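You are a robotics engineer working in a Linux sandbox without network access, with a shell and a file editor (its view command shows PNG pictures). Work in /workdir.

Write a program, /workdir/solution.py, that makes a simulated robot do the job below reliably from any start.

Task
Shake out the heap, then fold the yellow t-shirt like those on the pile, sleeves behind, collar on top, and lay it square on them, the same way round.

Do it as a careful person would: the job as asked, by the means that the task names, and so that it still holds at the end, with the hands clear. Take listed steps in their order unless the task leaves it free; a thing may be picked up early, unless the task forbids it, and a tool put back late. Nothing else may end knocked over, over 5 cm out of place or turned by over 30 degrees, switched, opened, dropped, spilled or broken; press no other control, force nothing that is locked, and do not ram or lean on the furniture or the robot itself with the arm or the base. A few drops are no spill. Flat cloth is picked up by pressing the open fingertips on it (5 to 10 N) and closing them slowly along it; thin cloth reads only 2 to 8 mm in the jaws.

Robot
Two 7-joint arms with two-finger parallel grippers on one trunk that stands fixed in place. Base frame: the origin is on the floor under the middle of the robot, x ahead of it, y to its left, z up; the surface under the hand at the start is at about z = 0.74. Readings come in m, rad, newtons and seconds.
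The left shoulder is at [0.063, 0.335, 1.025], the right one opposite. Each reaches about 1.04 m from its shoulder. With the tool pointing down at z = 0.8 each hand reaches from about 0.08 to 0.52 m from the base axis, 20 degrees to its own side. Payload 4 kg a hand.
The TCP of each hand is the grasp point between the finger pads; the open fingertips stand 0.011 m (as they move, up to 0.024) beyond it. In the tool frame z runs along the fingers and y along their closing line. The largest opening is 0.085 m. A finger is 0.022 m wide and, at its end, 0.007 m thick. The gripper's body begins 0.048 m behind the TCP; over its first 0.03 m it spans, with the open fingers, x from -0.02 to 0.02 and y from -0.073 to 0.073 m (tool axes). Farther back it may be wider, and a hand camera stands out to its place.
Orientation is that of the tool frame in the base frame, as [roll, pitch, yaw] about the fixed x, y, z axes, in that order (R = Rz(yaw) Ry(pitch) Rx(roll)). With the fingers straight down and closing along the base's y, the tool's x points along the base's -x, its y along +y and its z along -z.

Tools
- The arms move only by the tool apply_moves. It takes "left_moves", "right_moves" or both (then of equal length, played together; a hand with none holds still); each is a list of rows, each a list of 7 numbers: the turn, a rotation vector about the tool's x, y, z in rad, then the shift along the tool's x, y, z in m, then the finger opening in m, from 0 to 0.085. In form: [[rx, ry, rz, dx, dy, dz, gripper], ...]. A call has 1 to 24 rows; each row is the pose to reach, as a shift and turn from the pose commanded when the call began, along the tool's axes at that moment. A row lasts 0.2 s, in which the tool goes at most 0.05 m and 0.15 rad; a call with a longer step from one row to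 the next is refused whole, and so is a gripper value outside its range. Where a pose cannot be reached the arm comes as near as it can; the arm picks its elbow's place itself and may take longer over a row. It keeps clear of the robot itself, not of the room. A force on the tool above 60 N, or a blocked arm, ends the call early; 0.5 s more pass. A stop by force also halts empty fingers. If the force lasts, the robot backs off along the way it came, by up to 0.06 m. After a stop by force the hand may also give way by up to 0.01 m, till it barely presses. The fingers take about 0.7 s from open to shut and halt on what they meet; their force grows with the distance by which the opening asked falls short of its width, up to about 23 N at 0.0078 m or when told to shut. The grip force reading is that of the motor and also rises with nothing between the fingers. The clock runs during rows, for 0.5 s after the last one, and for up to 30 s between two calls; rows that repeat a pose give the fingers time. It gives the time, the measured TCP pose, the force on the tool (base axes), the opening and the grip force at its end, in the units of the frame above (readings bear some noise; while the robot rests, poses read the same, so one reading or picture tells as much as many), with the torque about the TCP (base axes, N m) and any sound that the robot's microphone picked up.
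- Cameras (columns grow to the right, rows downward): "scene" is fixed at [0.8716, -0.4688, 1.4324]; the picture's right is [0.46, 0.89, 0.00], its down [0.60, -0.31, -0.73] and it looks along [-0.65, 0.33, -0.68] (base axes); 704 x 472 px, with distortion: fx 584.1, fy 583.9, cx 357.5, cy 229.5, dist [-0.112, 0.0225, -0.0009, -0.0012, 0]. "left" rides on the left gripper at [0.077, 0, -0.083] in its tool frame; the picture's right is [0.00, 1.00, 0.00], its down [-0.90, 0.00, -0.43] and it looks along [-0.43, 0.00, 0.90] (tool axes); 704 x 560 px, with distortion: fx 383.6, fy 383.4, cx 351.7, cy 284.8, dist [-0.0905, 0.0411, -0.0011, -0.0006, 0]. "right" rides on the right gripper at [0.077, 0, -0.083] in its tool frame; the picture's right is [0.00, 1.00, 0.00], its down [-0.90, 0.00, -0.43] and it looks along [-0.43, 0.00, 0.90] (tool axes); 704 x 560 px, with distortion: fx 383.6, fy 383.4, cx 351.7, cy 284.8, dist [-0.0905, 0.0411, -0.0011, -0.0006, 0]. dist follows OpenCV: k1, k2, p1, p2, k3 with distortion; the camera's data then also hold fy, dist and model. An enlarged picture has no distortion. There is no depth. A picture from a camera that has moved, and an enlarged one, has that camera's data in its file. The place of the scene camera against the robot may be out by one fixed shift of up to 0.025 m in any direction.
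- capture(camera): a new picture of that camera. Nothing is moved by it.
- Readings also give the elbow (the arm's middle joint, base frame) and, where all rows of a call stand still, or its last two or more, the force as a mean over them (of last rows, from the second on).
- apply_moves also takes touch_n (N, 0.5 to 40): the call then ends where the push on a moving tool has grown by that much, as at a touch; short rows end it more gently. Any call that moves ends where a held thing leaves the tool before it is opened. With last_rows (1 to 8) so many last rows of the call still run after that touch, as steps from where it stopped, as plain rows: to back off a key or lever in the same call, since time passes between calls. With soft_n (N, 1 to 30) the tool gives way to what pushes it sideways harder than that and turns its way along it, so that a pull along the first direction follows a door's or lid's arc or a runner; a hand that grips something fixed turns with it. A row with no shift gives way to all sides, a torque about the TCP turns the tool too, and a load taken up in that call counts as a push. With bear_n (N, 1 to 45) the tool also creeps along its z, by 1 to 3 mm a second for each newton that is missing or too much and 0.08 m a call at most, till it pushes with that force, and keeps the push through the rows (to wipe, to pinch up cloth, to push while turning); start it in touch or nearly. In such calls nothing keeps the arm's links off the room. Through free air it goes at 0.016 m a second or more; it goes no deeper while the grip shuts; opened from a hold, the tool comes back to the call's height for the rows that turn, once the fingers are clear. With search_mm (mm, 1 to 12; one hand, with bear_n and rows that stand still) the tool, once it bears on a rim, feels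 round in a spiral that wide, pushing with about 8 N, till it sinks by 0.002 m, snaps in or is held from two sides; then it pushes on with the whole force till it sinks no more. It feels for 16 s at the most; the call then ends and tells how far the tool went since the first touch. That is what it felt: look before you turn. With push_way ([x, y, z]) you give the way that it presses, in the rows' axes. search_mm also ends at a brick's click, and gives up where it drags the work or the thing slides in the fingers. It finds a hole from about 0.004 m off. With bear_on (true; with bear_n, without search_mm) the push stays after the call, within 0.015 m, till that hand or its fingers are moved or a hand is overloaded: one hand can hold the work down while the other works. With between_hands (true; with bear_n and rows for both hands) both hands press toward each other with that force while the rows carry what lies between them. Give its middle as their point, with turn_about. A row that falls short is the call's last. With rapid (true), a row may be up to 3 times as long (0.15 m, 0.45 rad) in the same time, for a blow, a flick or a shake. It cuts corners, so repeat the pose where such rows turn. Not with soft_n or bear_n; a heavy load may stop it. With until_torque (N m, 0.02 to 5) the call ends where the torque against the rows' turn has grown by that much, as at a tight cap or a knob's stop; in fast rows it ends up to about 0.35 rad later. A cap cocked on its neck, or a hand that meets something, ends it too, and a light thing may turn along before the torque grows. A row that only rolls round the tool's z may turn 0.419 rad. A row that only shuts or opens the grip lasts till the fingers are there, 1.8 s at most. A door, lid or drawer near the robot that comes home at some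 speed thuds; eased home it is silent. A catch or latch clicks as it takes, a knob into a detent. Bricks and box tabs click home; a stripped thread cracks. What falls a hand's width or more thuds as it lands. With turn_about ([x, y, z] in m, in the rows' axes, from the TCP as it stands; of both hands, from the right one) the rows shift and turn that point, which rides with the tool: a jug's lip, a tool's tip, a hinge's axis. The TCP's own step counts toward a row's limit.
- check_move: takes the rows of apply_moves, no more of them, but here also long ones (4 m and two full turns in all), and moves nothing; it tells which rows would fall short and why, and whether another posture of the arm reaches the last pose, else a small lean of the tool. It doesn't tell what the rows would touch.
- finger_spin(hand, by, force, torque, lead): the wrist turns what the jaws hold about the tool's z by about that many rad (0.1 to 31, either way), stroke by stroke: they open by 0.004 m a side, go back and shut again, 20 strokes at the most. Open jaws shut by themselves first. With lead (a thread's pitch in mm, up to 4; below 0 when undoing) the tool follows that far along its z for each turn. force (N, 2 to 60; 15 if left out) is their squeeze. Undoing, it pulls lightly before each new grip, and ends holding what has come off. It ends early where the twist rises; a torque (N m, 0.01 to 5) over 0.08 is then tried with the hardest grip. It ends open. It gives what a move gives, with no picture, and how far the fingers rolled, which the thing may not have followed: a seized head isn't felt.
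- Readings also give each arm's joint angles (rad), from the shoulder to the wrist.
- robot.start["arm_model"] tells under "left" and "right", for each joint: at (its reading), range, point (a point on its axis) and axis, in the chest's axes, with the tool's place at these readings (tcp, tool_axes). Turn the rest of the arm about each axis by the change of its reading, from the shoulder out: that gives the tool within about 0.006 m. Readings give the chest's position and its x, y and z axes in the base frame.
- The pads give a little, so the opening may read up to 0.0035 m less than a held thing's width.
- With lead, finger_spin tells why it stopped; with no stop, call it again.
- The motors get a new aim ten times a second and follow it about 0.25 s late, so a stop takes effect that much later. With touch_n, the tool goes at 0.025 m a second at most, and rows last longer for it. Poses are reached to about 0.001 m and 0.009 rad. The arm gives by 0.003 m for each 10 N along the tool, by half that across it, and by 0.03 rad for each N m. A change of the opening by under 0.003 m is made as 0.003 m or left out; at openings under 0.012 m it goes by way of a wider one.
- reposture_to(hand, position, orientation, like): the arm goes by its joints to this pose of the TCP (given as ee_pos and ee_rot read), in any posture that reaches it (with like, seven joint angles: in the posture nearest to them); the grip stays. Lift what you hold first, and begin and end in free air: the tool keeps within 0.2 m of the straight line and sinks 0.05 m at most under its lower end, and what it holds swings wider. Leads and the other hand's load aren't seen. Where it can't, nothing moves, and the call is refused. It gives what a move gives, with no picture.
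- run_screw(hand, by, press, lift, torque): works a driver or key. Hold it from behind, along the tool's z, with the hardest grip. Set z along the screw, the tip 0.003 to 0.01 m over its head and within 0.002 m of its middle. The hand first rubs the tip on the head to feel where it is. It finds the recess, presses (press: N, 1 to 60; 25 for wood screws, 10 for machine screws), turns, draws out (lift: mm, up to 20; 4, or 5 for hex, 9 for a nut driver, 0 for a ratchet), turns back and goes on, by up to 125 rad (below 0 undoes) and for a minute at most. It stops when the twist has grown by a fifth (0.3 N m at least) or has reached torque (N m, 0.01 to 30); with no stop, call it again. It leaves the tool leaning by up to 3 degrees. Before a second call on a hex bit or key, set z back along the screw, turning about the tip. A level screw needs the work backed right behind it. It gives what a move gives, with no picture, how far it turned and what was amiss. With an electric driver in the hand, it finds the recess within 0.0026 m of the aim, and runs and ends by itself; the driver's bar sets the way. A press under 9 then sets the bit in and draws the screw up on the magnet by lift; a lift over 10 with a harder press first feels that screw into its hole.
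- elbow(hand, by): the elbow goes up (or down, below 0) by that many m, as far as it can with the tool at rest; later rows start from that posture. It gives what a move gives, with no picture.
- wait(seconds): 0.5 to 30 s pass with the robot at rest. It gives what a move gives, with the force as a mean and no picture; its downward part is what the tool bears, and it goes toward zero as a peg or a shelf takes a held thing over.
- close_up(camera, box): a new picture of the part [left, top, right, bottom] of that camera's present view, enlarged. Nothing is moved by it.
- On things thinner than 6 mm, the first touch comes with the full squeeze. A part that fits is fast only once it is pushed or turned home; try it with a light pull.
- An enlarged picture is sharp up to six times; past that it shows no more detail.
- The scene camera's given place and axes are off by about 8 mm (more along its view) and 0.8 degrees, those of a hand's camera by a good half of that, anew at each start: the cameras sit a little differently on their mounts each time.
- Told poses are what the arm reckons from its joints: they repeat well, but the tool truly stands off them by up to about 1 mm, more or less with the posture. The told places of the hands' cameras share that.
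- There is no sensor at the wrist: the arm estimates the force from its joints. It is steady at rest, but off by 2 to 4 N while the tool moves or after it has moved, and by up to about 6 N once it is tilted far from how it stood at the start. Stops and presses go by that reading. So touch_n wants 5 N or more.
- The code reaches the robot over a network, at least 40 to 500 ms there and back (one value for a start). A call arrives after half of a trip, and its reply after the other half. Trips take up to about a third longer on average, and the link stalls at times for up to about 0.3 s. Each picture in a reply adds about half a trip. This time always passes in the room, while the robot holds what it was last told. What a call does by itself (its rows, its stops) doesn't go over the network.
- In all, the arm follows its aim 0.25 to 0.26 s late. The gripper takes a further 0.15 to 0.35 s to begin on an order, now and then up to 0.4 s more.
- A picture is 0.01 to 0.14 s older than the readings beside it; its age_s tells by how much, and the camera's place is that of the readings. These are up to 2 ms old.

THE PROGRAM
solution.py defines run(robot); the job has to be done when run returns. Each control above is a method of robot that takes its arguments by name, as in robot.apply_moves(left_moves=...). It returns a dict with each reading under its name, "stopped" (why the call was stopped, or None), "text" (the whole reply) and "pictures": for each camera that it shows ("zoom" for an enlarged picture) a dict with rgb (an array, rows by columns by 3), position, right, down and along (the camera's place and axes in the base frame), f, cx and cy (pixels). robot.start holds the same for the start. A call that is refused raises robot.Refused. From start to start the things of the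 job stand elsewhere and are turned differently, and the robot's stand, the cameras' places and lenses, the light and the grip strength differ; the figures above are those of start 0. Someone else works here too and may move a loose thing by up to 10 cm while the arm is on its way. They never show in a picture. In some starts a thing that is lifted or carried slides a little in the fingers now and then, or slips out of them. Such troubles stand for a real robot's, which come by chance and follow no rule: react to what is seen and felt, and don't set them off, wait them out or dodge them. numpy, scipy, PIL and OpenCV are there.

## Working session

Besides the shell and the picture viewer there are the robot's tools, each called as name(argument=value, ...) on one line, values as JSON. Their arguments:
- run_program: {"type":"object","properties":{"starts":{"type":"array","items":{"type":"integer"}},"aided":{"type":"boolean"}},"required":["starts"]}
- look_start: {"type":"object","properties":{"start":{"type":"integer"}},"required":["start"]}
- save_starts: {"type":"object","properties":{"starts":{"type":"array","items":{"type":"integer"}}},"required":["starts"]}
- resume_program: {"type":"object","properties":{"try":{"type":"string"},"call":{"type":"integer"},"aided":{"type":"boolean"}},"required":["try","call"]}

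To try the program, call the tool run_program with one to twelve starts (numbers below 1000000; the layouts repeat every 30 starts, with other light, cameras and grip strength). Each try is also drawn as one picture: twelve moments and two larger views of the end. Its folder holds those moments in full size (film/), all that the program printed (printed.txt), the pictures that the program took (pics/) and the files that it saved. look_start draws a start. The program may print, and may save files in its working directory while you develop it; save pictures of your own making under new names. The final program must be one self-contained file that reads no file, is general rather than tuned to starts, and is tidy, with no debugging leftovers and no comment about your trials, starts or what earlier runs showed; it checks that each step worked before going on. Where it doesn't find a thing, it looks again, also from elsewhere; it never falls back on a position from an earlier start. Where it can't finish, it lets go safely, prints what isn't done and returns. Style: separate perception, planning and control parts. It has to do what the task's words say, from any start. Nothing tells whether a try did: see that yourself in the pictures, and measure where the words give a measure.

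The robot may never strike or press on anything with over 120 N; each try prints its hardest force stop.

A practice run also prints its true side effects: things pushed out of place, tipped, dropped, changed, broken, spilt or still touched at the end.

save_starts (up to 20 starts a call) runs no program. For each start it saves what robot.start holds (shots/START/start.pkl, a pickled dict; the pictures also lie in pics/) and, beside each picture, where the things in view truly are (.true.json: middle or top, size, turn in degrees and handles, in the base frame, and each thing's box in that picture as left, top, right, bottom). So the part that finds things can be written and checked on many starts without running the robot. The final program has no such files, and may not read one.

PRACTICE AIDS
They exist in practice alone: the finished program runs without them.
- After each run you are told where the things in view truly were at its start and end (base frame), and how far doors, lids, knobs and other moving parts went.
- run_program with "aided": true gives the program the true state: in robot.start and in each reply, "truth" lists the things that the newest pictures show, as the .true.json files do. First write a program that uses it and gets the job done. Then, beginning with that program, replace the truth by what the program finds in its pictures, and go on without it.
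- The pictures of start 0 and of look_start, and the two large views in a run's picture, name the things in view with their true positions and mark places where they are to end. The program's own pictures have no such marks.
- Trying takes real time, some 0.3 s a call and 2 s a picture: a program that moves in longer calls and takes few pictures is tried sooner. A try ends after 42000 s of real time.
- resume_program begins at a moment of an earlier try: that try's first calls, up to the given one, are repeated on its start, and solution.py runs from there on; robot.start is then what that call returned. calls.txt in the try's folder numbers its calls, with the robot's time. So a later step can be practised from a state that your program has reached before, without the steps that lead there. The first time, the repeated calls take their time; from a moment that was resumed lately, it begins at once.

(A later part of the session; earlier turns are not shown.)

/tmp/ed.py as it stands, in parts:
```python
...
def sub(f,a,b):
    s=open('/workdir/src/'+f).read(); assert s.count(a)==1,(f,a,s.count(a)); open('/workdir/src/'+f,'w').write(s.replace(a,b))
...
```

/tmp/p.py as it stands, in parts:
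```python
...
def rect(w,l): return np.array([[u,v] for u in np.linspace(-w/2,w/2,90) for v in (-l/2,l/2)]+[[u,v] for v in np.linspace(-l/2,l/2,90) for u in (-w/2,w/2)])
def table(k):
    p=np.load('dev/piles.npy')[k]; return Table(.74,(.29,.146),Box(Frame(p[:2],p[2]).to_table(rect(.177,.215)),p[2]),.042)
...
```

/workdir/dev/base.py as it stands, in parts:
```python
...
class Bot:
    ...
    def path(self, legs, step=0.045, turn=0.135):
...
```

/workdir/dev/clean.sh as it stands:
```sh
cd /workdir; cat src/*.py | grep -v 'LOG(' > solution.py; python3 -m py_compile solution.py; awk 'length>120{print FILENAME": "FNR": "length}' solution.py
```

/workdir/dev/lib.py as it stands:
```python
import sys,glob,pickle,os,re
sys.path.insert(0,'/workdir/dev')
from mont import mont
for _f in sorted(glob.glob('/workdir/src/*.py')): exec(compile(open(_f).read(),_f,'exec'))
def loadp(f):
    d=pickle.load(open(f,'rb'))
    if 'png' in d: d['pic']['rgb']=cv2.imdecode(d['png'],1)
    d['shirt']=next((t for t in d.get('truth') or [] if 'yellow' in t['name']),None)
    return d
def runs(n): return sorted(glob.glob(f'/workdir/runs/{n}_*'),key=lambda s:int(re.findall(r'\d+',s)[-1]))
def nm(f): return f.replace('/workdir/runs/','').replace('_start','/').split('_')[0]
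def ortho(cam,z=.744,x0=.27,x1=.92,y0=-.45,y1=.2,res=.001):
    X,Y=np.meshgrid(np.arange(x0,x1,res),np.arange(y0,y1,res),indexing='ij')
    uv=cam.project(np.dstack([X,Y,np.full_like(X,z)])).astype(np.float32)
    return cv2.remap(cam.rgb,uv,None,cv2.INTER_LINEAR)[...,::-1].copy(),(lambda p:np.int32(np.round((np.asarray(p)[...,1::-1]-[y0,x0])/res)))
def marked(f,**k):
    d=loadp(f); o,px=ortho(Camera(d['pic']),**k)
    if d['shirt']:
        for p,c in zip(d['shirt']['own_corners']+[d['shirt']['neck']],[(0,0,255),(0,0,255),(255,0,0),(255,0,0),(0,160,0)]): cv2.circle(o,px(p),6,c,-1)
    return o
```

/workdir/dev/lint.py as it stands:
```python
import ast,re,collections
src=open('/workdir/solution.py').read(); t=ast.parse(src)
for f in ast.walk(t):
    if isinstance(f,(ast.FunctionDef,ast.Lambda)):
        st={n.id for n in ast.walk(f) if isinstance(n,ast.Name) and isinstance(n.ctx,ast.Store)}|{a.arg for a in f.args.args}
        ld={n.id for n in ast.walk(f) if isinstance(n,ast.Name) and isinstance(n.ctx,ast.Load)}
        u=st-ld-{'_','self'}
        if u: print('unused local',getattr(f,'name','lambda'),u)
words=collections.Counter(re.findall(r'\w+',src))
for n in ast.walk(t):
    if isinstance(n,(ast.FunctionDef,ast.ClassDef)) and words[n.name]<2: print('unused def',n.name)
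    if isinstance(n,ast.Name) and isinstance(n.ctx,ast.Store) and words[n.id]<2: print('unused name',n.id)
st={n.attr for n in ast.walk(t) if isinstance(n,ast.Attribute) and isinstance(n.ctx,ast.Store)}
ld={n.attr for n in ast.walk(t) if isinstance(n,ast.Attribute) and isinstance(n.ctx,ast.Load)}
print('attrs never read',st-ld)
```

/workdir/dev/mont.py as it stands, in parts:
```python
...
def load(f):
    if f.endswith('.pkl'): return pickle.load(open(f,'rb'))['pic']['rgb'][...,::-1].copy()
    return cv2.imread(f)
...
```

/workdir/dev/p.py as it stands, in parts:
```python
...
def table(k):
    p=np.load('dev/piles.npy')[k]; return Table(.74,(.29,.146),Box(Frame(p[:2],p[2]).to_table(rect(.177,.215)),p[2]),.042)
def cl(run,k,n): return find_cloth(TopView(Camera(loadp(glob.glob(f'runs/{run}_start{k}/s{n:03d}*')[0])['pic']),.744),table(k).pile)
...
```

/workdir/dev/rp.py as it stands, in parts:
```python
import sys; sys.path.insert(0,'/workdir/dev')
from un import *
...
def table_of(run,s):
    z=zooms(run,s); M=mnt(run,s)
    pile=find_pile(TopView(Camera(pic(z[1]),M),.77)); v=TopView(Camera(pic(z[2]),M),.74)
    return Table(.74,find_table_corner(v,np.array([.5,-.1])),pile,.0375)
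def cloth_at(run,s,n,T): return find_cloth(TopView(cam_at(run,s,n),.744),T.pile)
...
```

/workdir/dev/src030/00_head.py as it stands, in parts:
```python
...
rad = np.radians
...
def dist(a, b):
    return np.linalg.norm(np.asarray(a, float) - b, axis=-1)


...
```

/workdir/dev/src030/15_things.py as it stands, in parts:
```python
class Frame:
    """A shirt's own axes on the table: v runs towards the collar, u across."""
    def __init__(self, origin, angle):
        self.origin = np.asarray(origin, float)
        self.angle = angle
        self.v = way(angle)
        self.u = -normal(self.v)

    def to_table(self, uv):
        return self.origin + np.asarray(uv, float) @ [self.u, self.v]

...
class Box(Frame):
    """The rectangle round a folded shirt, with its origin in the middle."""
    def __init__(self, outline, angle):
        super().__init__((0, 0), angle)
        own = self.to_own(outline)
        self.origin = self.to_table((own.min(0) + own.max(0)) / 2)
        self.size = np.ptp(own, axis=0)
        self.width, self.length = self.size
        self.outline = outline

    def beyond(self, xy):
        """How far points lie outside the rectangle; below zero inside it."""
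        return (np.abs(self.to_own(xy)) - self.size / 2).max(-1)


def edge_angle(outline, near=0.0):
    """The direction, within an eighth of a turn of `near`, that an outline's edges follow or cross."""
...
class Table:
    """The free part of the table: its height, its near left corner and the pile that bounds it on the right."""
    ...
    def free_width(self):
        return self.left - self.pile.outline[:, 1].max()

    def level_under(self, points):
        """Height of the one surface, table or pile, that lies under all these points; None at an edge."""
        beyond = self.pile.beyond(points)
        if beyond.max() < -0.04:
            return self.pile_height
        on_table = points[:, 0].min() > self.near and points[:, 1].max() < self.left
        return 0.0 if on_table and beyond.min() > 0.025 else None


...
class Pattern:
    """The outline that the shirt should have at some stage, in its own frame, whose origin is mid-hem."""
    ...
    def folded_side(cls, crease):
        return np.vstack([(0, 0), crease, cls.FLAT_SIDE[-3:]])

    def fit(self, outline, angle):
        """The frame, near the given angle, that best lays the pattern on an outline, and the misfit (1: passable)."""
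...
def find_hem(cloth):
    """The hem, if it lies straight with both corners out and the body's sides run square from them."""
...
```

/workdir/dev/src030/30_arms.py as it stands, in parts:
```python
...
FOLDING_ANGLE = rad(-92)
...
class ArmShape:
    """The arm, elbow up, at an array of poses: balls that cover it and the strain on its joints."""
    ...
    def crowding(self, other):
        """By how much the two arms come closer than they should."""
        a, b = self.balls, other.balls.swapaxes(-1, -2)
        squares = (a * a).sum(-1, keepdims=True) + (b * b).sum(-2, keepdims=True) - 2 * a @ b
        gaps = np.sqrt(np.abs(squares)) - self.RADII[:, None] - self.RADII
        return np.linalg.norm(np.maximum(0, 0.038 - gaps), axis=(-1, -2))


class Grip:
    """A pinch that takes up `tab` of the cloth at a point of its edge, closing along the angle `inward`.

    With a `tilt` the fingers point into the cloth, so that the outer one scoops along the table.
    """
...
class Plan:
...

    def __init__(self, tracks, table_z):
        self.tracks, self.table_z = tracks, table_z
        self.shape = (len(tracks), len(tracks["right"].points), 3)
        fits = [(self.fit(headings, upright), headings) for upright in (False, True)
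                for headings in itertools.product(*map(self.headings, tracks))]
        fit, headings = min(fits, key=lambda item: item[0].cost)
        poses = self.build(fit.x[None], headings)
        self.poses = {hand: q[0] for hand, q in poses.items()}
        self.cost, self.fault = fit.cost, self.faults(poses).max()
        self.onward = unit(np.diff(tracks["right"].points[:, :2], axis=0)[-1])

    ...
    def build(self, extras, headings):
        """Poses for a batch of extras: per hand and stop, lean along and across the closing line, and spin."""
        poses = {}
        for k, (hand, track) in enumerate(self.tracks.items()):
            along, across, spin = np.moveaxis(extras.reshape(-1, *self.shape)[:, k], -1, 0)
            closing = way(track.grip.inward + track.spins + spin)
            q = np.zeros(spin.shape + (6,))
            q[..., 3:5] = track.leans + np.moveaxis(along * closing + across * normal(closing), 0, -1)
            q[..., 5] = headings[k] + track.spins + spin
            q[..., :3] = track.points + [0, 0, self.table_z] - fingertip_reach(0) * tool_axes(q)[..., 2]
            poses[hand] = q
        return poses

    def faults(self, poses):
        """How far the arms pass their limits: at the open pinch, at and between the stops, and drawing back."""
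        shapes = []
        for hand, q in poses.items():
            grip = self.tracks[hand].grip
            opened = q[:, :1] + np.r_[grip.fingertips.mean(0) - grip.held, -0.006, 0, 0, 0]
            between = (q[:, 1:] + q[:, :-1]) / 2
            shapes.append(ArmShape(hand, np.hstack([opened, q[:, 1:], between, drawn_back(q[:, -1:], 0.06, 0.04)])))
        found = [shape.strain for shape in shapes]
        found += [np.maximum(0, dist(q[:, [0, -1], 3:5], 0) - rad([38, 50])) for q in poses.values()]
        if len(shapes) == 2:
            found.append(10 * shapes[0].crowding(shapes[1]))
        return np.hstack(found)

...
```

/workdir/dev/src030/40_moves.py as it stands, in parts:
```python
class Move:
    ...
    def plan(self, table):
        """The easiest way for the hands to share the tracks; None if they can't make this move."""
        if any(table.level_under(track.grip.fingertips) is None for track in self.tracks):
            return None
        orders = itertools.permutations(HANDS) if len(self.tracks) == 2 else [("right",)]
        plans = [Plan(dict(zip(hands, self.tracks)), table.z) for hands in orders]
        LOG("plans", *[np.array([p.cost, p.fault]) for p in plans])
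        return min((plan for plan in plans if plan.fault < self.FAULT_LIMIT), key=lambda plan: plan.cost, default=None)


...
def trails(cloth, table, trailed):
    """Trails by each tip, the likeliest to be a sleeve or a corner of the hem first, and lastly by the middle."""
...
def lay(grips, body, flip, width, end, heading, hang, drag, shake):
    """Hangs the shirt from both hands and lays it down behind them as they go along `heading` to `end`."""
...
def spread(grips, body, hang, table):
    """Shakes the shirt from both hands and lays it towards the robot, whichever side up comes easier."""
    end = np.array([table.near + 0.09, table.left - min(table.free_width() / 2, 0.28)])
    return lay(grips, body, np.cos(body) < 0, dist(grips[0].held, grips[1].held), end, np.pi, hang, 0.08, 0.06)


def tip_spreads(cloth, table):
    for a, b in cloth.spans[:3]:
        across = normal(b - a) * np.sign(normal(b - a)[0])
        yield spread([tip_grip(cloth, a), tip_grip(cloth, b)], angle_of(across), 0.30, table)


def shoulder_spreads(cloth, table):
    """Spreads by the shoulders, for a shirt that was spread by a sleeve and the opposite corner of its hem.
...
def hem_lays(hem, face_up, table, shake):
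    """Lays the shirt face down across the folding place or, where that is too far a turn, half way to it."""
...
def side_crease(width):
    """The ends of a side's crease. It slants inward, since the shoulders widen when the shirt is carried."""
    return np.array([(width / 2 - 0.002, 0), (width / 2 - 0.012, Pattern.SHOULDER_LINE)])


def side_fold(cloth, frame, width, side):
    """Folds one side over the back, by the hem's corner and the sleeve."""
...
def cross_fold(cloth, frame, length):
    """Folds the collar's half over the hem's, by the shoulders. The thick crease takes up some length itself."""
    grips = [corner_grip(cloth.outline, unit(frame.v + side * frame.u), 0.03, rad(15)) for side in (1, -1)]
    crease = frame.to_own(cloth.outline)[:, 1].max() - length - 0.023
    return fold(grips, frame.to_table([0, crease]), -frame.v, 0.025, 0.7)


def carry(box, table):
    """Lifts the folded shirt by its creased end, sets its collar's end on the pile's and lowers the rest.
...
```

View /workdir/pics/m.png

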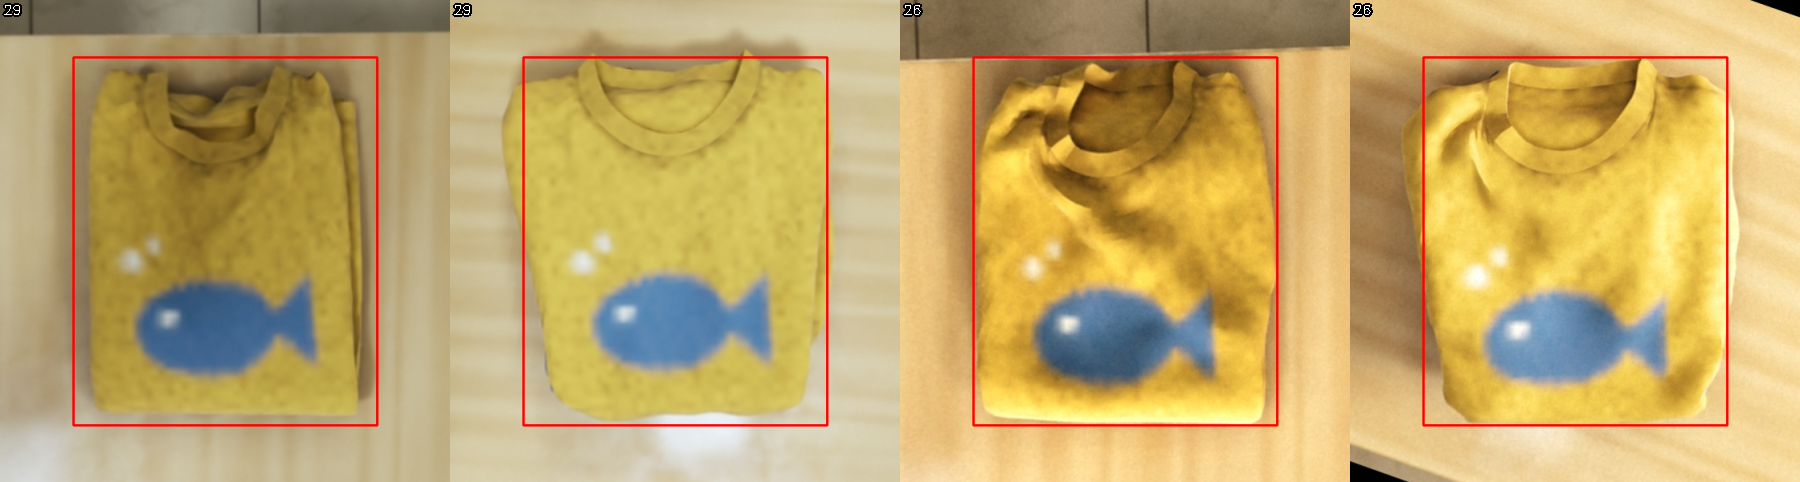

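```bash
cd /workdir && cat > /tmp/e.py <<'EOF'
import sys; sys.path.insert(0,'/workdir/dev')
from ed import *
sub('15_things.py','''    def level_under(self, points):''','''    def gap_to_pile(self, points):
        """How far points in the air are from the pile, sideways or upwards."""
        return np.maximum(self.pile.beyond(points[..., :2]), points[..., 2] - self.z - self.pile_height)

    def level_under(self, points):''')
sub('30_arms.py','''        return np.linalg.norm(np.maximum(0, 0.038 - gaps), axis=(-1, -2))
''','''        return np.linalg.norm(np.maximum(0, 0.038 - gaps), axis=(-1, -2))

    def grazing(self, table):
        """By how much the gripper's body or its camera comes closer to the pile than it should."""
        gaps = table.gap_to_pile(self.balls[..., 1:4, :]) - self.RADII[1:4]
        return np.maximum(0, 0.006 - gaps.min(-1))
''')
sub('30_arms.py','''    def __init__(self, tracks, table_z):
        self.tracks, self.table_z = tracks, table_z''','''    def __init__(self, tracks, table):
        self.tracks, self.table = tracks, table''')
sub('30_arms.py','[0, 0, self.table_z]','[0, 0, self.table.z]')
sub('30_arms.py','''        found = [shape.strain for shape in shapes]
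''','''        found = [shape.strain for shape in shapes] + [10 * shape.grazing(self.table) for shape in shapes]
''')
sub('40_moves.py','self.tracks)), table.z)','self.tracks)), table)')
sub('40_moves.py','''    end = np.array([table.near + 0.09, table.left - min(table.free_width() / 2, 0.28)])
    return lay(grips, body, np.cos(body) < 0, dist(grips[0].held, grips[1].held), end, np.pi, hang, 0.08, 0.06)''','''    room = table.free_width() - 0.03
    end = np.array([table.near + 0.09, table.left - min(room / 2, 0.28)])
    width = min(dist(grips[0].held, grips[1].held), room - 0.08)
    return lay(grips, body, np.cos(body) < 0, width, end, np.pi, hang, 0.08, 0.06)''')
EOF
python3 /tmp/e.py && cat > /tmp/c.py <<'EOF'
import sys; sys.path.insert(0,'/workdir/dev')
from rp import *
import lib
g0=ArmShape.grazing
def both(tag,moves,T):
    moves=list(moves); out=[]
    for g in (lambda s,t:0*g0(s,t),g0):
        ArmShape.grazing=g
        for k,m in enumerate(moves):
            P=m.plan(T)
            if P: break
        out.append((k,P))
    (k0,A),(k1,B)=out
    if not A or not B: print(tag,'none',A,B); return
    def worst(P): return min((T.gap_to_pile(ArmShape(h,np.vstack([np.linspace(a,b,6) for a,b in zip(q,q[1:])])).balls[...,1:10,:])-ArmShape.RADII[1:10]).min() for h,q in P.poses.items())
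    d=max(np.degrees(np.abs(A.poses[h][:,3:]-B.poses[h][:,3:]).max()) for h in A.poses) if k0==k1 else -1
    print(tag,k0,k1,f'gap {worst(A)*1e3:.0f}->{worst(B)*1e3:.0f} cost {A.cost:.2f}->{B.cost:.2f} fault {A.fault:.3f}->{B.fault:.3f} change {d:.1f}',*([np.degrees(dist(P.poses['right'][[0,-1],3:5],0)).round() for P in (A,B)] if d>1 else []))
for s,tr,tip,sh,hem,f1,f2,f3,b in ((25,(42,105),(87,118),(134,),149,167,180,194,213),(29,(42,136,264),(73,173),(91,108,340),188,205,218,231,251)):
    T=table_of('030',s); C=lambda n:cloth_at('030',s,n,T); print(s)
    for n in tr: both(f'trail{n}',trails(C(n),T,False),T)
    for n in tip: both(f'tip{n}',tip_spreads(C(n),T),T)
    for n in sh: both(f'sh{n}',shoulder_spreads(C(n),T),T)
    both('hem',hem_lays(find_hem(C(hem)),False,T,0),T)
    w,l=T.pile.size; side=Pattern.folded_side(side_crease(w))
    both('f1',[side_fold(C(f1),Pattern().fit(C(f1).outline,FOLDING_ANGLE)[0],w,1)],T)
    both('f2',[side_fold(C(f2),Pattern(side).fit(C(f2).outline,FOLDING_ANGLE)[0],w,-1)],T)
    both('f3',[cross_fold(C(f3),Pattern(side,side).fit(C(f3).outline,FOLDING_ANGLE)[0],l)],T)
    c=C(b); Bx=Box(c.outline,edge_angle(c.outline,rad(88)))
    both('carry',[carry(Bx,T)],T)
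from p import rect
P=list(np.load('dev/piles.npy'))+[(x,y,rad(a+90)) for s,x,y,a in np.loadtxt('dev/truth030.txt')]
for i,(x,y,a) in enumerate(P):
    T=Table(.74,(.29,.149),Box(Frame([x,y],a).to_table(rect(.177,.215)),a),.0375); both(f'carry L{i}',[carry(Bx,T)],T)
EOF
time python3 /tmp/c.py
```

```text
25
trail42 0 0 gap 47->47 cost 0.27->0.27 fault 0.008->0.008 change 0.0
trail105 0 0 gap 179->179 cost 0.17->0.17 fault 0.001->0.001 change 0.0
tip87 0 0 gap -13->6 cost 0.13->0.14 fault 0.002->0.003 change 13.5 [ 6. 34.] [ 6. 20.]
tip118 0 0 gap -12->6 cost 0.03->0.05 fault 0.000->0.001 change 13.3 [ 7. 34.] [ 7. 20.]
sh134 0 0 gap 21->21 cost 0.72->0.72 fault 0.008->0.008 change 0.0
hem 0 0 gap 107->107 cost 0.48->0.48 fault 0.006->0.006 change 0.0
f1 0 0 gap 115->115 cost 0.06->0.06 fault 0.007->0.007 change 0.0
f2 0 0 gap 118->118 cost 0.04->0.04 fault 0.002->0.002 change 0.0
f3 0 0 gap 42->42 cost 0.44->0.44 fault 0.007->0.007 change 0.0
carry 0 0 gap 33->33 cost 0.12->0.12 fault 0.001->0.001 change 0.0
29
trail42 0 0 gap 10->12 cost 0.17->0.17 fault 0.002->0.002 change 2.4 [10. 10.] [ 7. 10.]
trail136 0 0 gap 152->152 cost 0.17->0.17 fault 0.001->0.001 change 0.0
trail264 10 10 gap 18->18 cost 0.15->0.15 fault 0.001->0.001 change 0.0
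tip73 0 0 gap -12->6 cost 0.04->0.05 fault 0.001->0.001 change 13.5 [ 6. 34.] [ 6. 20.]
tip173 0 0 gap -12->6 cost 0.10->0.11 fault 0.002->0.002 change 13.2 [ 6. 34.] [ 6. 20.]
sh91 0 0 gap 30->30 cost 0.38->0.38 fault 0.004->0.004 change 0.0
sh108 0 0 gap 115->115 cost 0.94->0.94 fault 0.008->0.008 change 0.0
sh340 0 0 gap 120->120 cost 0.24->0.24 fault 0.002->0.002 change 0.0
hem 0 0 gap 67->67 cost 0.20->0.20 fault 0.002->0.002 change 0.0
f1 0 0 gap 88->88 cost 0.07->0.07 fault 0.008->0.008 change 0.0
f2 0 0 gap 157->157 cost 0.11->0.11 fault 0.004->0.004 change 0.0
f3 0 0 gap 55->55 cost 0.46->0.46 fault 0.007->0.007 change 0.0
carry 0 0 gap 32->32 cost 0.13->0.13 fault 0.001->0.001 change 0.0
carry [[0.068, -0.078], [-0.059, -0.08]] 0.189 0.179 0.0 0.927 plans [514.965, 0.98] [0.15, 0.001] plans [517.418, 0.977] [0.15, 0.001] carry L0 0 0 gap 27->27 cost 0.15->0.15 fault 0.001->0.001 change 0.0
carry [[0.068, -0.078], [-0.059, -0.08]] 0.189 0.179 0.0 1.031 plans [591.11, 0.985] [0.233, 0.002] plans [591.11, 0.985] [0.233, 0.002] carry L1 0 0 gap 15->15 cost 0.23->0.23 fault 0.002->0.002 change 0.0
carry [[0.068, -0.078], [-0.059, -0.08]] 0.189 0.179 0.0 0.991 plans [148.917, 0.789] [0.165, 0.001] plans [148.917, 0.789] [0.165, 0.001] carry L2 0 0 gap 28->28 cost 0.16->0.16 fault 0.001->0.001 change 0.0
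carry [[0.068, -0.078], [-0.059, -0.08]] 0.189 0.179 0.0 1.039 plans [244.477, 0.877] [0.255, 0.002] plans [244.478, 0.877] [0.255, 0.002] carry L3 0 0 gap 22->22 cost 0.25->0.25 fault 0.002->0.002 change 0.0
carry [[0.068, -0.078], [-0.059, -0.08]] 0.189 0.179 0.0 1.011 plans [70.202, 0.542] [0.208, 0.001] plans [70.202, 0.542] [0.208, 0.001] carry L4 0 0 gap 26->26 cost 0.21->0.21 fault 0.001->0.001 change 0.0
carry [[0.068, -0.078], [-0.059, -0.08]] 0.189 0.179 0.0 0.996 plans [534.051, 1.061] [0.168, 0.001] plans [534.054, 1.061] [0.168, 0.001] carry L5 0 0 gap 16->16 cost 0.17->0.17 fault 0.001->0.001 change 0.0
carry [[0.068, -0.078], [-0.059, -0.08]] 0.189 0.179 0.0 0.943 plans [302.615, 0.547] [0.133, 0.001] plans [296.415, 0.549] [0.133, 0.001] carry L6 0 0 gap 27->27 cost 0.13->0.13 fault 0.001->0.001 change 0.0
carry [[0.068, -0.078], [-0.059, -0.08]] 0.189 0.179 0.0 0.98 plans [673.007, 0.972] [0.813, 0.06] plans [763.869, 0.998] [0.813, 0.06] carry L7 0 0 gap 28->28 cost 0.81->0.81 fault 0.060->0.060 change 0.0
carry [[0.068, -0.078], [-0.059, -0.08]] 0.189 0.162 0.0 1.066 plans [556.743, 1.078] [2.56, 0.107] plans [540.864, 1.078] [2.56, 0.107] carry L8 0 0 gap 12->12 cost 2.56->2.56 fault 0.107->0.107 change 0.0
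carry [[0.068, -0.078], [-0.059, -0.08]] 0.189 0.151 -0.008 1.078 plans [220.826, 0.866] [2.72, 0.108] plans [220.826, 0.866] [2.72, 0.108] carry L9 0 0 gap 20->20 cost 2.72->2.72 fault 0.108->0.108 change 0.0
carry [[0.068, -0.078], [-0.059, -0.08]] 0.189 0.179 0.0 0.947 plans [307.088, 0.577] [0.138, 0.001] plans [308.244, 0.579] [0.138, 0.001] carry L10 0 0 gap 26->26 cost 0.14->0.14 fault 0.001->0.001 change 0.0
carry [[0.068, -0.078], [-0.059, -0.08]] 0.189 0.179 0.0 0.979 plans [890.122, 1.062] [0.203, 0.001] plans [933.689, 1.089] [0.203, 0.001] carry L11 0 0 gap 24->24 cost 0.20->0.20 fault 0.001->0.001 change 0.0
carry [[0.068, -0.078], [-0.059, -0.08]] 0.189 0.179 0.0 0.999 plans [146.726, 0.894] [0.176, 0.001] plans [146.726, 0.894] [0.176, 0.001] carry L12 0 0 gap 28->28 cost 0.18->0.18 fault 0.001->0.001 change 0.0
carry [[0.068, -0.078], [-0.059, -0.08]] 0.189 0.179 0.0 1.012 plans [222.397, 0.962] [0.19, 0.001] plans [222.397, 0.962] [0.19, 0.001] carry L13 0 0 gap 27->27 cost 0.19->0.19 fault 0.001->0.001 change 0.0
carry [[0.068, -0.078], [-0.059, -0.08]] 0.189 0.179 0.0 0.988 plans [589.597, 0.786] [0.176, 0.001] plans [599.814, 0.773] [0.176, 0.001] carry L14 0 0 gap 20->20 cost 0.18->0.18 fault 0.001->0.001 change 0.0
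carry [[0.068, -0.078], [-0.059, -0.08]] 0.189 0.179 0.0 0.974 plans [208.915, 0.966] [0.134, 0.001] plans [208.915, 0.966] [0.134, 0.001] carry L15 0 0 gap 27->27 cost 0.13->0.13 fault 0.001->0.001 change 0.0
carry [[0.068, -0.078], [-0.059, -0.08]] 0.189 0.179 0.0 0.946 plans [76.83, 0.485] [0.12, 0.001] plans [76.882, 0.485] [0.12, 0.001] carry L16 0 0 gap 33->33 cost 0.12->0.12 fault 0.001->0.001 change 0.0
carry [[0.068, -0.078], [-0.059, -0.08]] 0.189 0.155 -0.004 1.075 plans [255.956, 0.92] [3.11, 0.117] plans [255.509, 0.92] [3.11, 0.117] carry L17 0 0 gap 19->19 cost 3.11->3.11 fault 0.117->0.117 change 0.0
carry [[0.068, -0.078], [-0.059, -0.08]] 0.189 0.179 0.0 0.991 plans [393.851, 1.008] [0.152, 0.001] plans [393.851, 1.008] [0.152, 0.001] carry L18 0 0 gap 17->17 cost 0.15->0.15 fault 0.001->0.001 change 0.0
carry [[0.068, -0.078], [-0.059, -0.08]] 0.189 0.179 0.0 1.047 plans [227.851, 0.905] [0.406, 0.03] plans [227.851, 0.905] [0.406, 0.03] carry L19 0 0 gap 23->23 cost 0.41->0.41 fault 0.030->0.030 change 0.0
carry [[0.068, -0.078], [-0.059, -0.08]] 0.189 0.179 0.0 0.974 plans [249.168, 0.549] [0.137, 0.001] plans [249.168, 0.549] [0.137, 0.001] carry L20 0 0 gap 24->24 cost 0.14->0.14 fault 0.001->0.001 change 0.0
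carry [[0.068, -0.078], [-0.059, -0.08]] 0.189 0.179 0.0 0.927 plans [451.055, 0.973] [0.162, 0.001] plans [455.261, 0.965] [0.162, 0.001] carry L21 0 0 gap 26->26 cost 0.16->0.16 fault 0.001->0.001 change 0.0
carry [[0.068, -0.078], [-0.059, -0.08]] 0.189 0.179 0.0 0.941 plans [555.913, 1.009] [0.155, 0.001] plans [567.073, 1.021] [0.155, 0.001] carry L22 0 0 gap 24->24 cost 0.16->0.16 fault 0.001->0.001 change 0.0
carry [[0.068, -0.078], [-0.059, -0.08]] 0.189 0.179 0.0 1.04 plans [93.034, 0.638] [0.336, 0.012] plans [93.034, 0.638] [0.336, 0.012] carry L23 0 0 gap 22->22 cost 0.34->0.34 fault 0.012->0.012 change 0.0
carry [[0.068, -0.078], [-0.059, -0.08]] 0.189 0.179 0.0 0.959 plans [65.282, 0.525] [0.136, 0.001] plans [65.282, 0.525] [0.136, 0.001] carry L24 0 0 gap 31->31 cost 0.14->0.14 fault 0.001->0.001 change 0.0
carry [[0.068, -0.078], [-0.059, -0.08]] 0.189 0.179 0.0 0.903 plans [29.801, 0.491] [0.112, 0.001] plans [30.58, 0.491] [0.112, 0.001] carry L25 0 0 gap 32->32 cost 0.11->0.11 fault 0.001->0.001 change 0.0
carry [[0.068, -0.078], [-0.059, -0.08]] 0.189 0.179 0.0 0.984 plans [887.361, 1.505] [0.2, 0.001] plans [897.489, 1.519] [0.2, 0.001] carry L26 0 0 gap 23->23 cost 0.20->0.20 fault 0.001->0.001 change 0.0
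carry [[0.068, -0.078], [-0.059, -0.08]] 0.189 0.179 0.0 1.008 plans [294.519, 0.867] [0.174, 0.001] plans [298.037, 0.867] [0.174, 0.001] carry L27 0 0 gap 23->23 cost 0.17->0.17 fault 0.001->0.001 change 0.0
carry [[0.068, -0.078], [-0.059, -0.08]] 0.189 0.179 0.0 0.943 plans [272.764, 0.802] [0.129, 0.001] plans [282.165, 0.807] [0.129, 0.001] carry L28 0 0 gap 27->27 cost 0.13->0.13 fault 0.001->0.001 change 0.0
carry [[0.068, -0.078], [-0.059, -0.08]] 0.189 0.179 0.0 0.947 plans [106.546, 0.644] [0.124, 0.001] plans [106.546, 0.644] [0.124, 0.001] carry L29 0 0 gap 33->33 cost 0.12->0.12 fault 0.001->0.001 change 0.0
real	3m34.401s
user	6m30.534s
sys	0m0.858s
```

```bash
cd /workdir && sh dev/clean.sh && python3 dev/lint.py && timeout 500 python3 dev/fake.py | head -2; ls runs | sed 's/.*start//' | sort -n | uniq | tr '\n' ' '; diff dev/solution_030.py solution.py
```

```text
attrs never read set()
Setback: the shirt does not lie square on the pile.
Setback: the hands can't get at the shirt as it lies.
0 1 2 3 4 5 6 7 8 9 10 11 12 13 14 15 16 17 18 19 20 21 22 23 24 25 26 27 28 29 30 31 32 33 34 35 36 37 38 39 40 41 42 43 44 45 46 47 48 49 61 66 71 95 254a255,258
>     def gap_to_pile(self, points):
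>         """How far points in the air are from the pile, sideways or upwards."""
>         return np.maximum(self.pile.beyond(points[..., :2]), points[..., 2] - self.z - self.pile_height)
> 
446a451,455
>     def grazing(self, table):
>         """By how much the gripper's body or its camera comes closer to the pile than it should."""
>         gaps = table.gap_to_pile(self.balls[..., 1:4, :]) - self.RADII[1:4]
>         return np.maximum(0, 0.006 - gaps.min(-1))
> 
485,486c494,495
<     def __init__(self, tracks, table_z):
<         self.tracks, self.table_z = tracks, table_z
---
>     def __init__(self, tracks, table):
>         self.tracks, self.table = tracks, table
529c538
<             q[..., :3] = track.points + [0, 0, self.table_z] - fingertip_reach(0) * tool_axes(q)[..., 2]
---
>             q[..., :3] = track.points + [0, 0, self.table.z] - fingertip_reach(0) * tool_axes(q)[..., 2]
541c550
<         found = [shape.strain for shape in shapes]
---
>         found = [shape.strain for shape in shapes] + [10 * shape.grazing(self.table) for shape in shapes]
569c578
<         plans = [Plan(dict(zip(hands, self.tracks)), table.z) for hands in orders]
---
>         plans = [Plan(dict(zip(hands, self.tracks)), table) for hands in orders]
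629,630c638,641
<     end = np.array([table.near + 0.09, table.left - min(table.free_width() / 2, 0.28)])
<     return lay(grips, body, np.cos(body) < 0, dist(grips[0].held, grips[1].held), end, np.pi, hang, 0.08, 0.06)
---
>     room = table.free_width() - 0.03
>     end = np.array([table.near + 0.09, table.left - min(room / 2, 0.28)])
>     width = min(dist(grips[0].held, grips[1].held), room - 0.08)
>     return lay(grips, body, np.cos(body) < 0, width, end, np.pi, hang, 0.08, 0.06)
```

run_program(starts=[106,114,115,119,122,127,128,129,135,137,145,149], aided=false)

```text
start 106: the program ran to its end; ended at 420 s after 151 calls; force stops 0; side effects: none; picture: runs/031_start106/film.png
truly, at the start (base frame, m): yellow t-shirt middle [0.487, -0.255, 0.767], its own corners (two of the hem, then the upper outer ends) [[0.487, -0.244, 0.741], [0.46, -0.296, 0.741], [0.441, -0.331, 0.742], [0.53, -0.174, 0.741]], the middle of its top edge [0.391, -0.303, 0.743], 24% lying open; folded blue t-shirt middle [0.475, -0.53, 0.771], turned -86.0 degrees; folded red t-shirt middle [0.486, -0.533, 0.75], turned -88.0 degrees
truly, at the end (base frame, m): yellow t-shirt middle [0.465, -0.536, 0.798], its own corners (two of the hem, then the upper outer ends) [[0.539, -0.535, 0.791], [0.549, -0.551, 0.792], [0.46, -0.539, 0.798], [0.526, -0.57, 0.811]], the middle of its top edge [0.576, -0.522, 0.783], 26% lying open; folded blue t-shirt middle [0.475, -0.531, 0.771], turned -86.0 degrees; folded red t-shirt middle [0.486, -0.533, 0.75], turned -88.0 degrees
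The shirt lies folded on the pile.

start 114: the program ran to its end; ended at 1279 s after 447 calls; force stops 0; side effects: none; picture: runs/031_start114/film.png
truly, at the start (base frame, m): yellow t-shirt middle [0.47, -0.265, 0.768], its own corners (two of the hem, then the upper outer ends) [[0.409, -0.241, 0.742], [0.43, -0.331, 0.742], [0.458, -0.36, 0.741], [0.434, -0.179, 0.741]], the middle of its top edge [0.568, -0.295, 0.742], 20% lying open; folded blue t-shirt middle [0.516, -0.499, 0.771], turned -94.0 degrees; folded red t-shirt middle [0.523, -0.508, 0.75], turned -95.0 degrees
truly, at the end (base frame, m): yellow t-shirt middle [0.509, -0.499, 0.798], its own corners (two of the hem, then the upper outer ends) [[0.584, -0.493, 0.79], [0.595, -0.509, 0.783], [0.534, -0.478, 0.801], [0.54, -0.54, 0.801]], the middle of its top edge [0.61, -0.505, 0.783], 23% lying open; folded blue t-shirt middle [0.516, -0.499, 0.771], turned -94.0 degrees; folded red t-shirt middle [0.523, -0.508, 0.75], turned -95.0 degrees
Setback: the shirt is not folded like those on the pile.
Setback: the shirt is not shaken out.
Setback: the shirt does not lie square on the pile.
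Setback: the shirt is not shaken out.
The shirt lies folded on the pile.

start 115: the program ran to its end; ended at 413 s after 151 calls; force stops 0; side effects: none; picture: runs/031_start115/film.png
truly, at the start (base frame, m): yellow t-shirt middle [0.49, -0.266, 0.768], its own corners (two of the hem, then the upper outer ends) [[0.549, -0.238, 0.742], [0.469, -0.192, 0.742], [0.429, -0.192, 0.741], [0.578, -0.298, 0.741]], the middle of its top edge [0.402, -0.317, 0.742], 20% lying open; folded blue t-shirt middle [0.457, -0.491, 0.771], turned -95.0 degrees; folded red t-shirt middle [0.464, -0.501, 0.75], turned -96.0 degrees
truly, at the end (base frame, m): yellow t-shirt middle [0.45, -0.491, 0.799], its own corners (two of the hem, then the upper outer ends) [[0.52, -0.493, 0.785], [0.515, -0.524, 0.791], [0.458, -0.508, 0.792], [0.475, -0.485, 0.81]], the middle of its top edge [0.552, -0.501, 0.783], 25% lying open; folded blue t-shirt middle [0.457, -0.491, 0.771], turned -95.0 degrees; folded red t-shirt middle [0.464, -0.501, 0.75], turned -96.0 degrees
The shirt lies folded on the pile.

start 119: the program ran to its end; ended at 1196 s after 364 calls; force stops 0; side effects: none; picture: runs/031_start119/film.png
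truly, at the start (base frame, m): yellow t-shirt middle [0.484, -0.26, 0.768], its own corners (two of the hem, then the upper outer ends) [[0.5, -0.196, 0.742], [0.414, -0.228, 0.742], [0.388, -0.259, 0.741], [0.565, -0.213, 0.741]], the middle of its top edge [0.466, -0.36, 0.742], 20% lying open; folded blue t-shirt middle [0.483, -0.517, 0.771], turned -95.0 degrees; folded red t-shirt middle [0.49, -0.527, 0.75], turned -97.0 degrees
truly, at the end (base frame, m): yellow t-shirt middle [0.473, -0.519, 0.798], its own corners (two of the hem, then the upper outer ends) [[0.536, -0.516, 0.788], [0.54, -0.529, 0.785], [0.49, -0.511, 0.789], [0.539, -0.562, 0.801]], the middle of its top edge [0.591, -0.524, 0.783], 25% lying open; folded blue t-shirt middle [0.483, -0.517, 0.771], turned -95.0 degrees; folded red t-shirt middle [0.49, -0.527, 0.75], turned -97.0 degrees
Setback: the shirt is not shaken out.
Setback: the shirt is not shaken out.
Setback: the shirt does not lie square on the pile.
The shirt lies folded on the pile.

start 122: the program ran to its end; ended at 467 s after 151 calls; force stops 0; side effects: none; picture: runs/031_start122/film.png
truly, at the start (base frame, m): yellow t-shirt middle [0.485, -0.261, 0.768], its own corners (two of the hem, then the upper outer ends) [[0.51, -0.2, 0.742], [0.42, -0.219, 0.742], [0.39, -0.246, 0.741], [0.572, -0.226, 0.741]], the middle of its top edge [0.453, -0.357, 0.742], 20% lying open; folded blue t-shirt middle [0.528, -0.525, 0.771], turned -96.0 degrees; folded red t-shirt middle [0.535, -0.536, 0.75], turned -98.0 degrees
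truly, at the end (base frame, m): yellow t-shirt middle [0.521, -0.522, 0.798], its own corners (two of the hem, then the upper outer ends) [[0.599, -0.514, 0.79], [0.588, -0.562, 0.786], [0.529, -0.568, 0.792], [0.557, -0.508, 0.8]], the middle of its top edge [0.616, -0.52, 0.783], 26% lying open; folded blue t-shirt middle [0.528, -0.525, 0.771], turned -96.0 degrees; folded red t-shirt middle [0.535, -0.536, 0.75], turned -98.0 degrees
The shirt lies folded on the pile.

start 127: the program ran to its end; ended at 404 s after 151 calls; force stops 0; side effects: none; picture: runs/031_start127/film.png
truly, at the start (base frame, m): yellow t-shirt middle [0.469, -0.283, 0.767], its own corners (two of the hem, then the upper outer ends) [[0.466, -0.293, 0.741], [0.506, -0.251, 0.741], [0.535, -0.222, 0.742], [0.405, -0.348, 0.741]], the middle of its top edge [0.574, -0.263, 0.743], 24% lying open; folded blue t-shirt middle [0.498, -0.611, 0.771], turned -62.0 degrees; folded red t-shirt middle [0.507, -0.615, 0.75], turned -63.0 degrees
truly, at the end (base frame, m): yellow t-shirt middle [0.495, -0.616, 0.796], its own corners (two of the hem, then the upper outer ends) [[0.566, -0.555, 0.785], [0.58, -0.594, 0.788], [0.523, -0.595, 0.787], [0.557, -0.617, 0.803]], the middle of its top edge [0.588, -0.558, 0.783], 26% lying open; folded blue t-shirt middle [0.498, -0.611, 0.771], turned -62.0 degrees; folded red t-shirt middle [0.507, -0.615, 0.75], turned -63.0 degrees
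The shirt lies folded on the pile.

start 128: the program ran to its end; ended at 415 s after 151 calls; force stops 0; side effects: none; picture: runs/031_start128/film.png
truly, at the start (base frame, m): yellow t-shirt middle [0.47, -0.273, 0.768], its own corners (two of the hem, then the upper outer ends) [[0.41, -0.3, 0.742], [0.488, -0.348, 0.742], [0.529, -0.349, 0.741], [0.383, -0.239, 0.741]], the middle of its top edge [0.56, -0.225, 0.742], 21% lying open; folded blue t-shirt middle [0.534, -0.605, 0.771], turned -99.0 degrees; folded red t-shirt middle [0.541, -0.618, 0.75], turned -100.0 degrees
truly, at the end (base frame, m): yellow t-shirt middle [0.532, -0.603, 0.798], its own corners (two of the hem, then the upper outer ends) [[0.608, -0.603, 0.79], [0.601, -0.624, 0.786], [0.551, -0.619, 0.799], [0.548, -0.591, 0.793]], the middle of its top edge [0.622, -0.597, 0.783], 25% lying open; folded blue t-shirt middle [0.534, -0.605, 0.771], turned -99.0 degrees; folded red t-shirt middle [0.541, -0.618, 0.75], turned -100.0 degrees
The shirt lies folded on the pile.

start 129: the program ran to its end; ended at 437 s after 151 calls; force stops 0; side effects: none; picture: runs/031_start129/film.png
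truly, at the start (base frame, m): yellow t-shirt middle [0.494, -0.261, 0.767], its own corners (two of the hem, then the upper outer ends) [[0.5, -0.252, 0.741], [0.449, -0.281, 0.741], [0.413, -0.299, 0.742], [0.575, -0.218, 0.741]], the middle of its top edge [0.388, -0.248, 0.743], 24% lying open; folded blue t-shirt middle [0.533, -0.588, 0.771], turned -113.0 degrees; folded red t-shirt middle [0.537, -0.592, 0.75], turned -115.0 degrees
truly, at the end (base frame, m): yellow t-shirt middle [0.523, -0.586, 0.796], its own corners (two of the hem, then the upper outer ends) [[0.595, -0.601, 0.787], [0.568, -0.629, 0.783], [0.564, -0.589, 0.796], [0.578, -0.636, 0.8]], the middle of its top edge [0.624, -0.633, 0.783], 28% lying open; folded blue t-shirt middle [0.533, -0.588, 0.771], turned -113.0 degrees; folded red t-shirt middle [0.537, -0.592, 0.75], turned -115.0 degrees
The shirt lies folded on the pile.

start 135: the program ran to its end; ended at 578 s after 188 calls; force stops 0; side effects: none; picture: runs/031_start135/film.png
truly, at the start (base frame, m): yellow t-shirt middle [0.474, -0.279, 0.768], its own corners (two of the hem, then the upper outer ends) [[0.442, -0.336, 0.742], [0.534, -0.327, 0.742], [0.567, -0.304, 0.741], [0.384, -0.304, 0.741]], the middle of its top edge [0.516, -0.186, 0.742], 21% lying open; folded blue t-shirt middle [0.488, -0.551, 0.771], turned -88.0 degrees; folded red t-shirt middle [0.498, -0.555, 0.75], turned -90.0 degrees
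truly, at the end (base frame, m): yellow t-shirt middle [0.481, -0.551, 0.799], its own corners (two of the hem, then the upper outer ends) [[0.539, -0.533, 0.783], [0.55, -0.584, 0.791], [0.502, -0.592, 0.79], [0.508, -0.532, 0.805]], the middle of its top edge [0.585, -0.532, 0.783], 25% lying open; folded blue t-shirt middle [0.488, -0.551, 0.771], turned -88.0 degrees; folded red t-shirt middle [0.498, -0.555, 0.75], turned -90.0 degrees
The shirt lies folded on the pile.

start 137: the program ran to its end; ended at 446 s after 149 calls; force stops 0; side effects: none; picture: runs/031_start137/film.png
truly, at the start (base frame, m): yellow t-shirt middle [0.49, -0.265, 0.768], its own corners (two of the hem, then the upper outer ends) [[0.544, -0.229, 0.742], [0.459, -0.194, 0.742], [0.419, -0.2, 0.741], [0.581, -0.285, 0.741]], the middle of its top edge [0.409, -0.327, 0.742], 20% lying open; folded blue t-shirt middle [0.488, -0.612, 0.771], turned -113.0 degrees
truly, at the end (base frame, m): yellow t-shirt middle [0.484, -0.606, 0.799], its own corners (two of the hem, then the upper outer ends) [[0.55, -0.623, 0.793], [0.538, -0.664, 0.791], [0.501, -0.613, 0.786], [0.516, -0.615, 0.81]], the middle of its top edge [0.583, -0.637, 0.783], 25% lying open; folded blue t-shirt middle [0.488, -0.612, 0.771], turned -113.0 degrees; folded red t-shirt middle [0.492, -0.616, 0.75], turned -115.0 degrees
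The shirt lies folded on the pile.

start 145: the program ran to its end; ended at 504 s after 185 calls; force stops 0; side effects: none; picture: runs/031_start145/film.png
truly, at the start (base frame, m): yellow t-shirt middle [0.49, -0.266, 0.768], its own corners (two of the hem, then the upper outer ends) [[0.549, -0.238, 0.742], [0.469, -0.192, 0.742], [0.429, -0.192, 0.741], [0.578, -0.298, 0.741]], the middle of its top edge [0.402, -0.317, 0.742], 20% lying open; folded blue t-shirt middle [0.457, -0.491, 0.771], turned -95.0 degrees; folded red t-shirt middle [0.464, -0.501, 0.75], turned -96.0 degrees
truly, at the end (base frame, m): yellow t-shirt middle [0.446, -0.496, 0.798], its own corners (two of the hem, then the upper outer ends) [[0.52, -0.494, 0.791], [0.529, -0.516, 0.783], [0.47, -0.463, 0.79], [0.459, -0.546, 0.804]], the middle of its top edge [0.563, -0.497, 0.783], 23% lying open; folded blue t-shirt middle [0.457, -0.491, 0.771], turned -95.0 degrees; folded red t-shirt middle [0.464, -0.501, 0.75], turned -96.0 degrees
Setback: the shirt is not shaken out.
The shirt lies folded on the pile.

start 149: the program ran to its end; ended at 1364 s after 440 calls; force stops 0; side effects: none; picture: runs/031_start149/film.png
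truly, at the start (base frame, m): yellow t-shirt middle [0.484, -0.26, 0.768], its own corners (two of the hem, then the upper outer ends) [[0.5, -0.196, 0.742], [0.414, -0.228, 0.742], [0.388, -0.259, 0.741], [0.565, -0.213, 0.741]], the middle of its top edge [0.466, -0.36, 0.742], 20% lying open; folded blue t-shirt middle [0.483, -0.517, 0.771], turned -95.0 degrees; folded red t-shirt middle [0.49, -0.527, 0.75], turned -97.0 degrees
truly, at the end (base frame, m): yellow t-shirt middle [0.474, -0.517, 0.798], its own corners (two of the hem, then the upper outer ends) [[0.54, -0.512, 0.784], [0.536, -0.549, 0.789], [0.485, -0.497, 0.801], [0.552, -0.533, 0.786]], the middle of its top edge [0.584, -0.531, 0.783], 26% lying open; folded blue t-shirt middle [0.483, -0.517, 0.771], turned -95.0 degrees; folded red t-shirt middle [0.49, -0.527, 0.75], turned -97.0 degrees
Setback: the shirt does not lie flat and face down.
Setback: the shirt does not lie flat and face down.
Setback: the shirt is not shaken out.
The shirt lies folded on the pile.
```

```bash
cd /workdir && for r in runs/031_*; do mkdir -p keep/$(basename $r); cp $r/pics/* keep/$(basename $r)/; done; cp solution.py dev/solution_031.py; cp -r src dev/src031
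```

```text
(no output)
```

```bash
cd /workdir && cat > dev/truth031.txt <<'EOF'
106 .475 -.531 -86
114 .516 -.499 -94
115 .457 -.491 -95
119 .483 -.517 -95
122 .528 -.525 -96
127 .498 -.611 -62
128 .534 -.605 -99
129 .533 -.588 -113
135 .488 -.551 -88
137 .488 -.612 -113
145 .457 -.491 -95
149 .483 -.517 -95
EOF
python3 dev/un.py 031
```

```text
106 size 193 x 222 | edges out (L R back collar) 3 1 2 -8 | turn 3.5
114 size 175 x 226 | edges out (L R back collar) -4 -10 1 -5 | turn 3.9
115 size 179 x 227 | edges out (L R back collar) -4 -6 -2 -0 | turn 2.5
119 size 181 x 232 | edges out (L R back collar) -4 -4 4 -1 | turn 2.7
122 size 195 x 227 | edges out (L R back collar) 9 -3 2 -3 | turn 6.2
127 size 198 x 231 | edges out (L R back collar) 12 -3 -1 3 | turn 7.0
128 size 190 x 227 | edges out (L R back collar) 7 -6 -2 -0 | turn 4.7
129 size 205 x 230 | edges out (L R back collar) 10 6 7 -6 | turn 5.0
135 size 198 x 228 | edges out (L R back collar) 10 -1 1 -2 | turn 7.2
137 size 188 x 234 | edges out (L R back collar) 8 -9 1 4 | turn 4.7
145 size 171 x 218 | edges out (L R back collar) -16 -2 -4 -7 | turn 0.4
149 size 204 x 234 | edges out (L R back collar) 11 5 8 -3 | turn 7.2
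```

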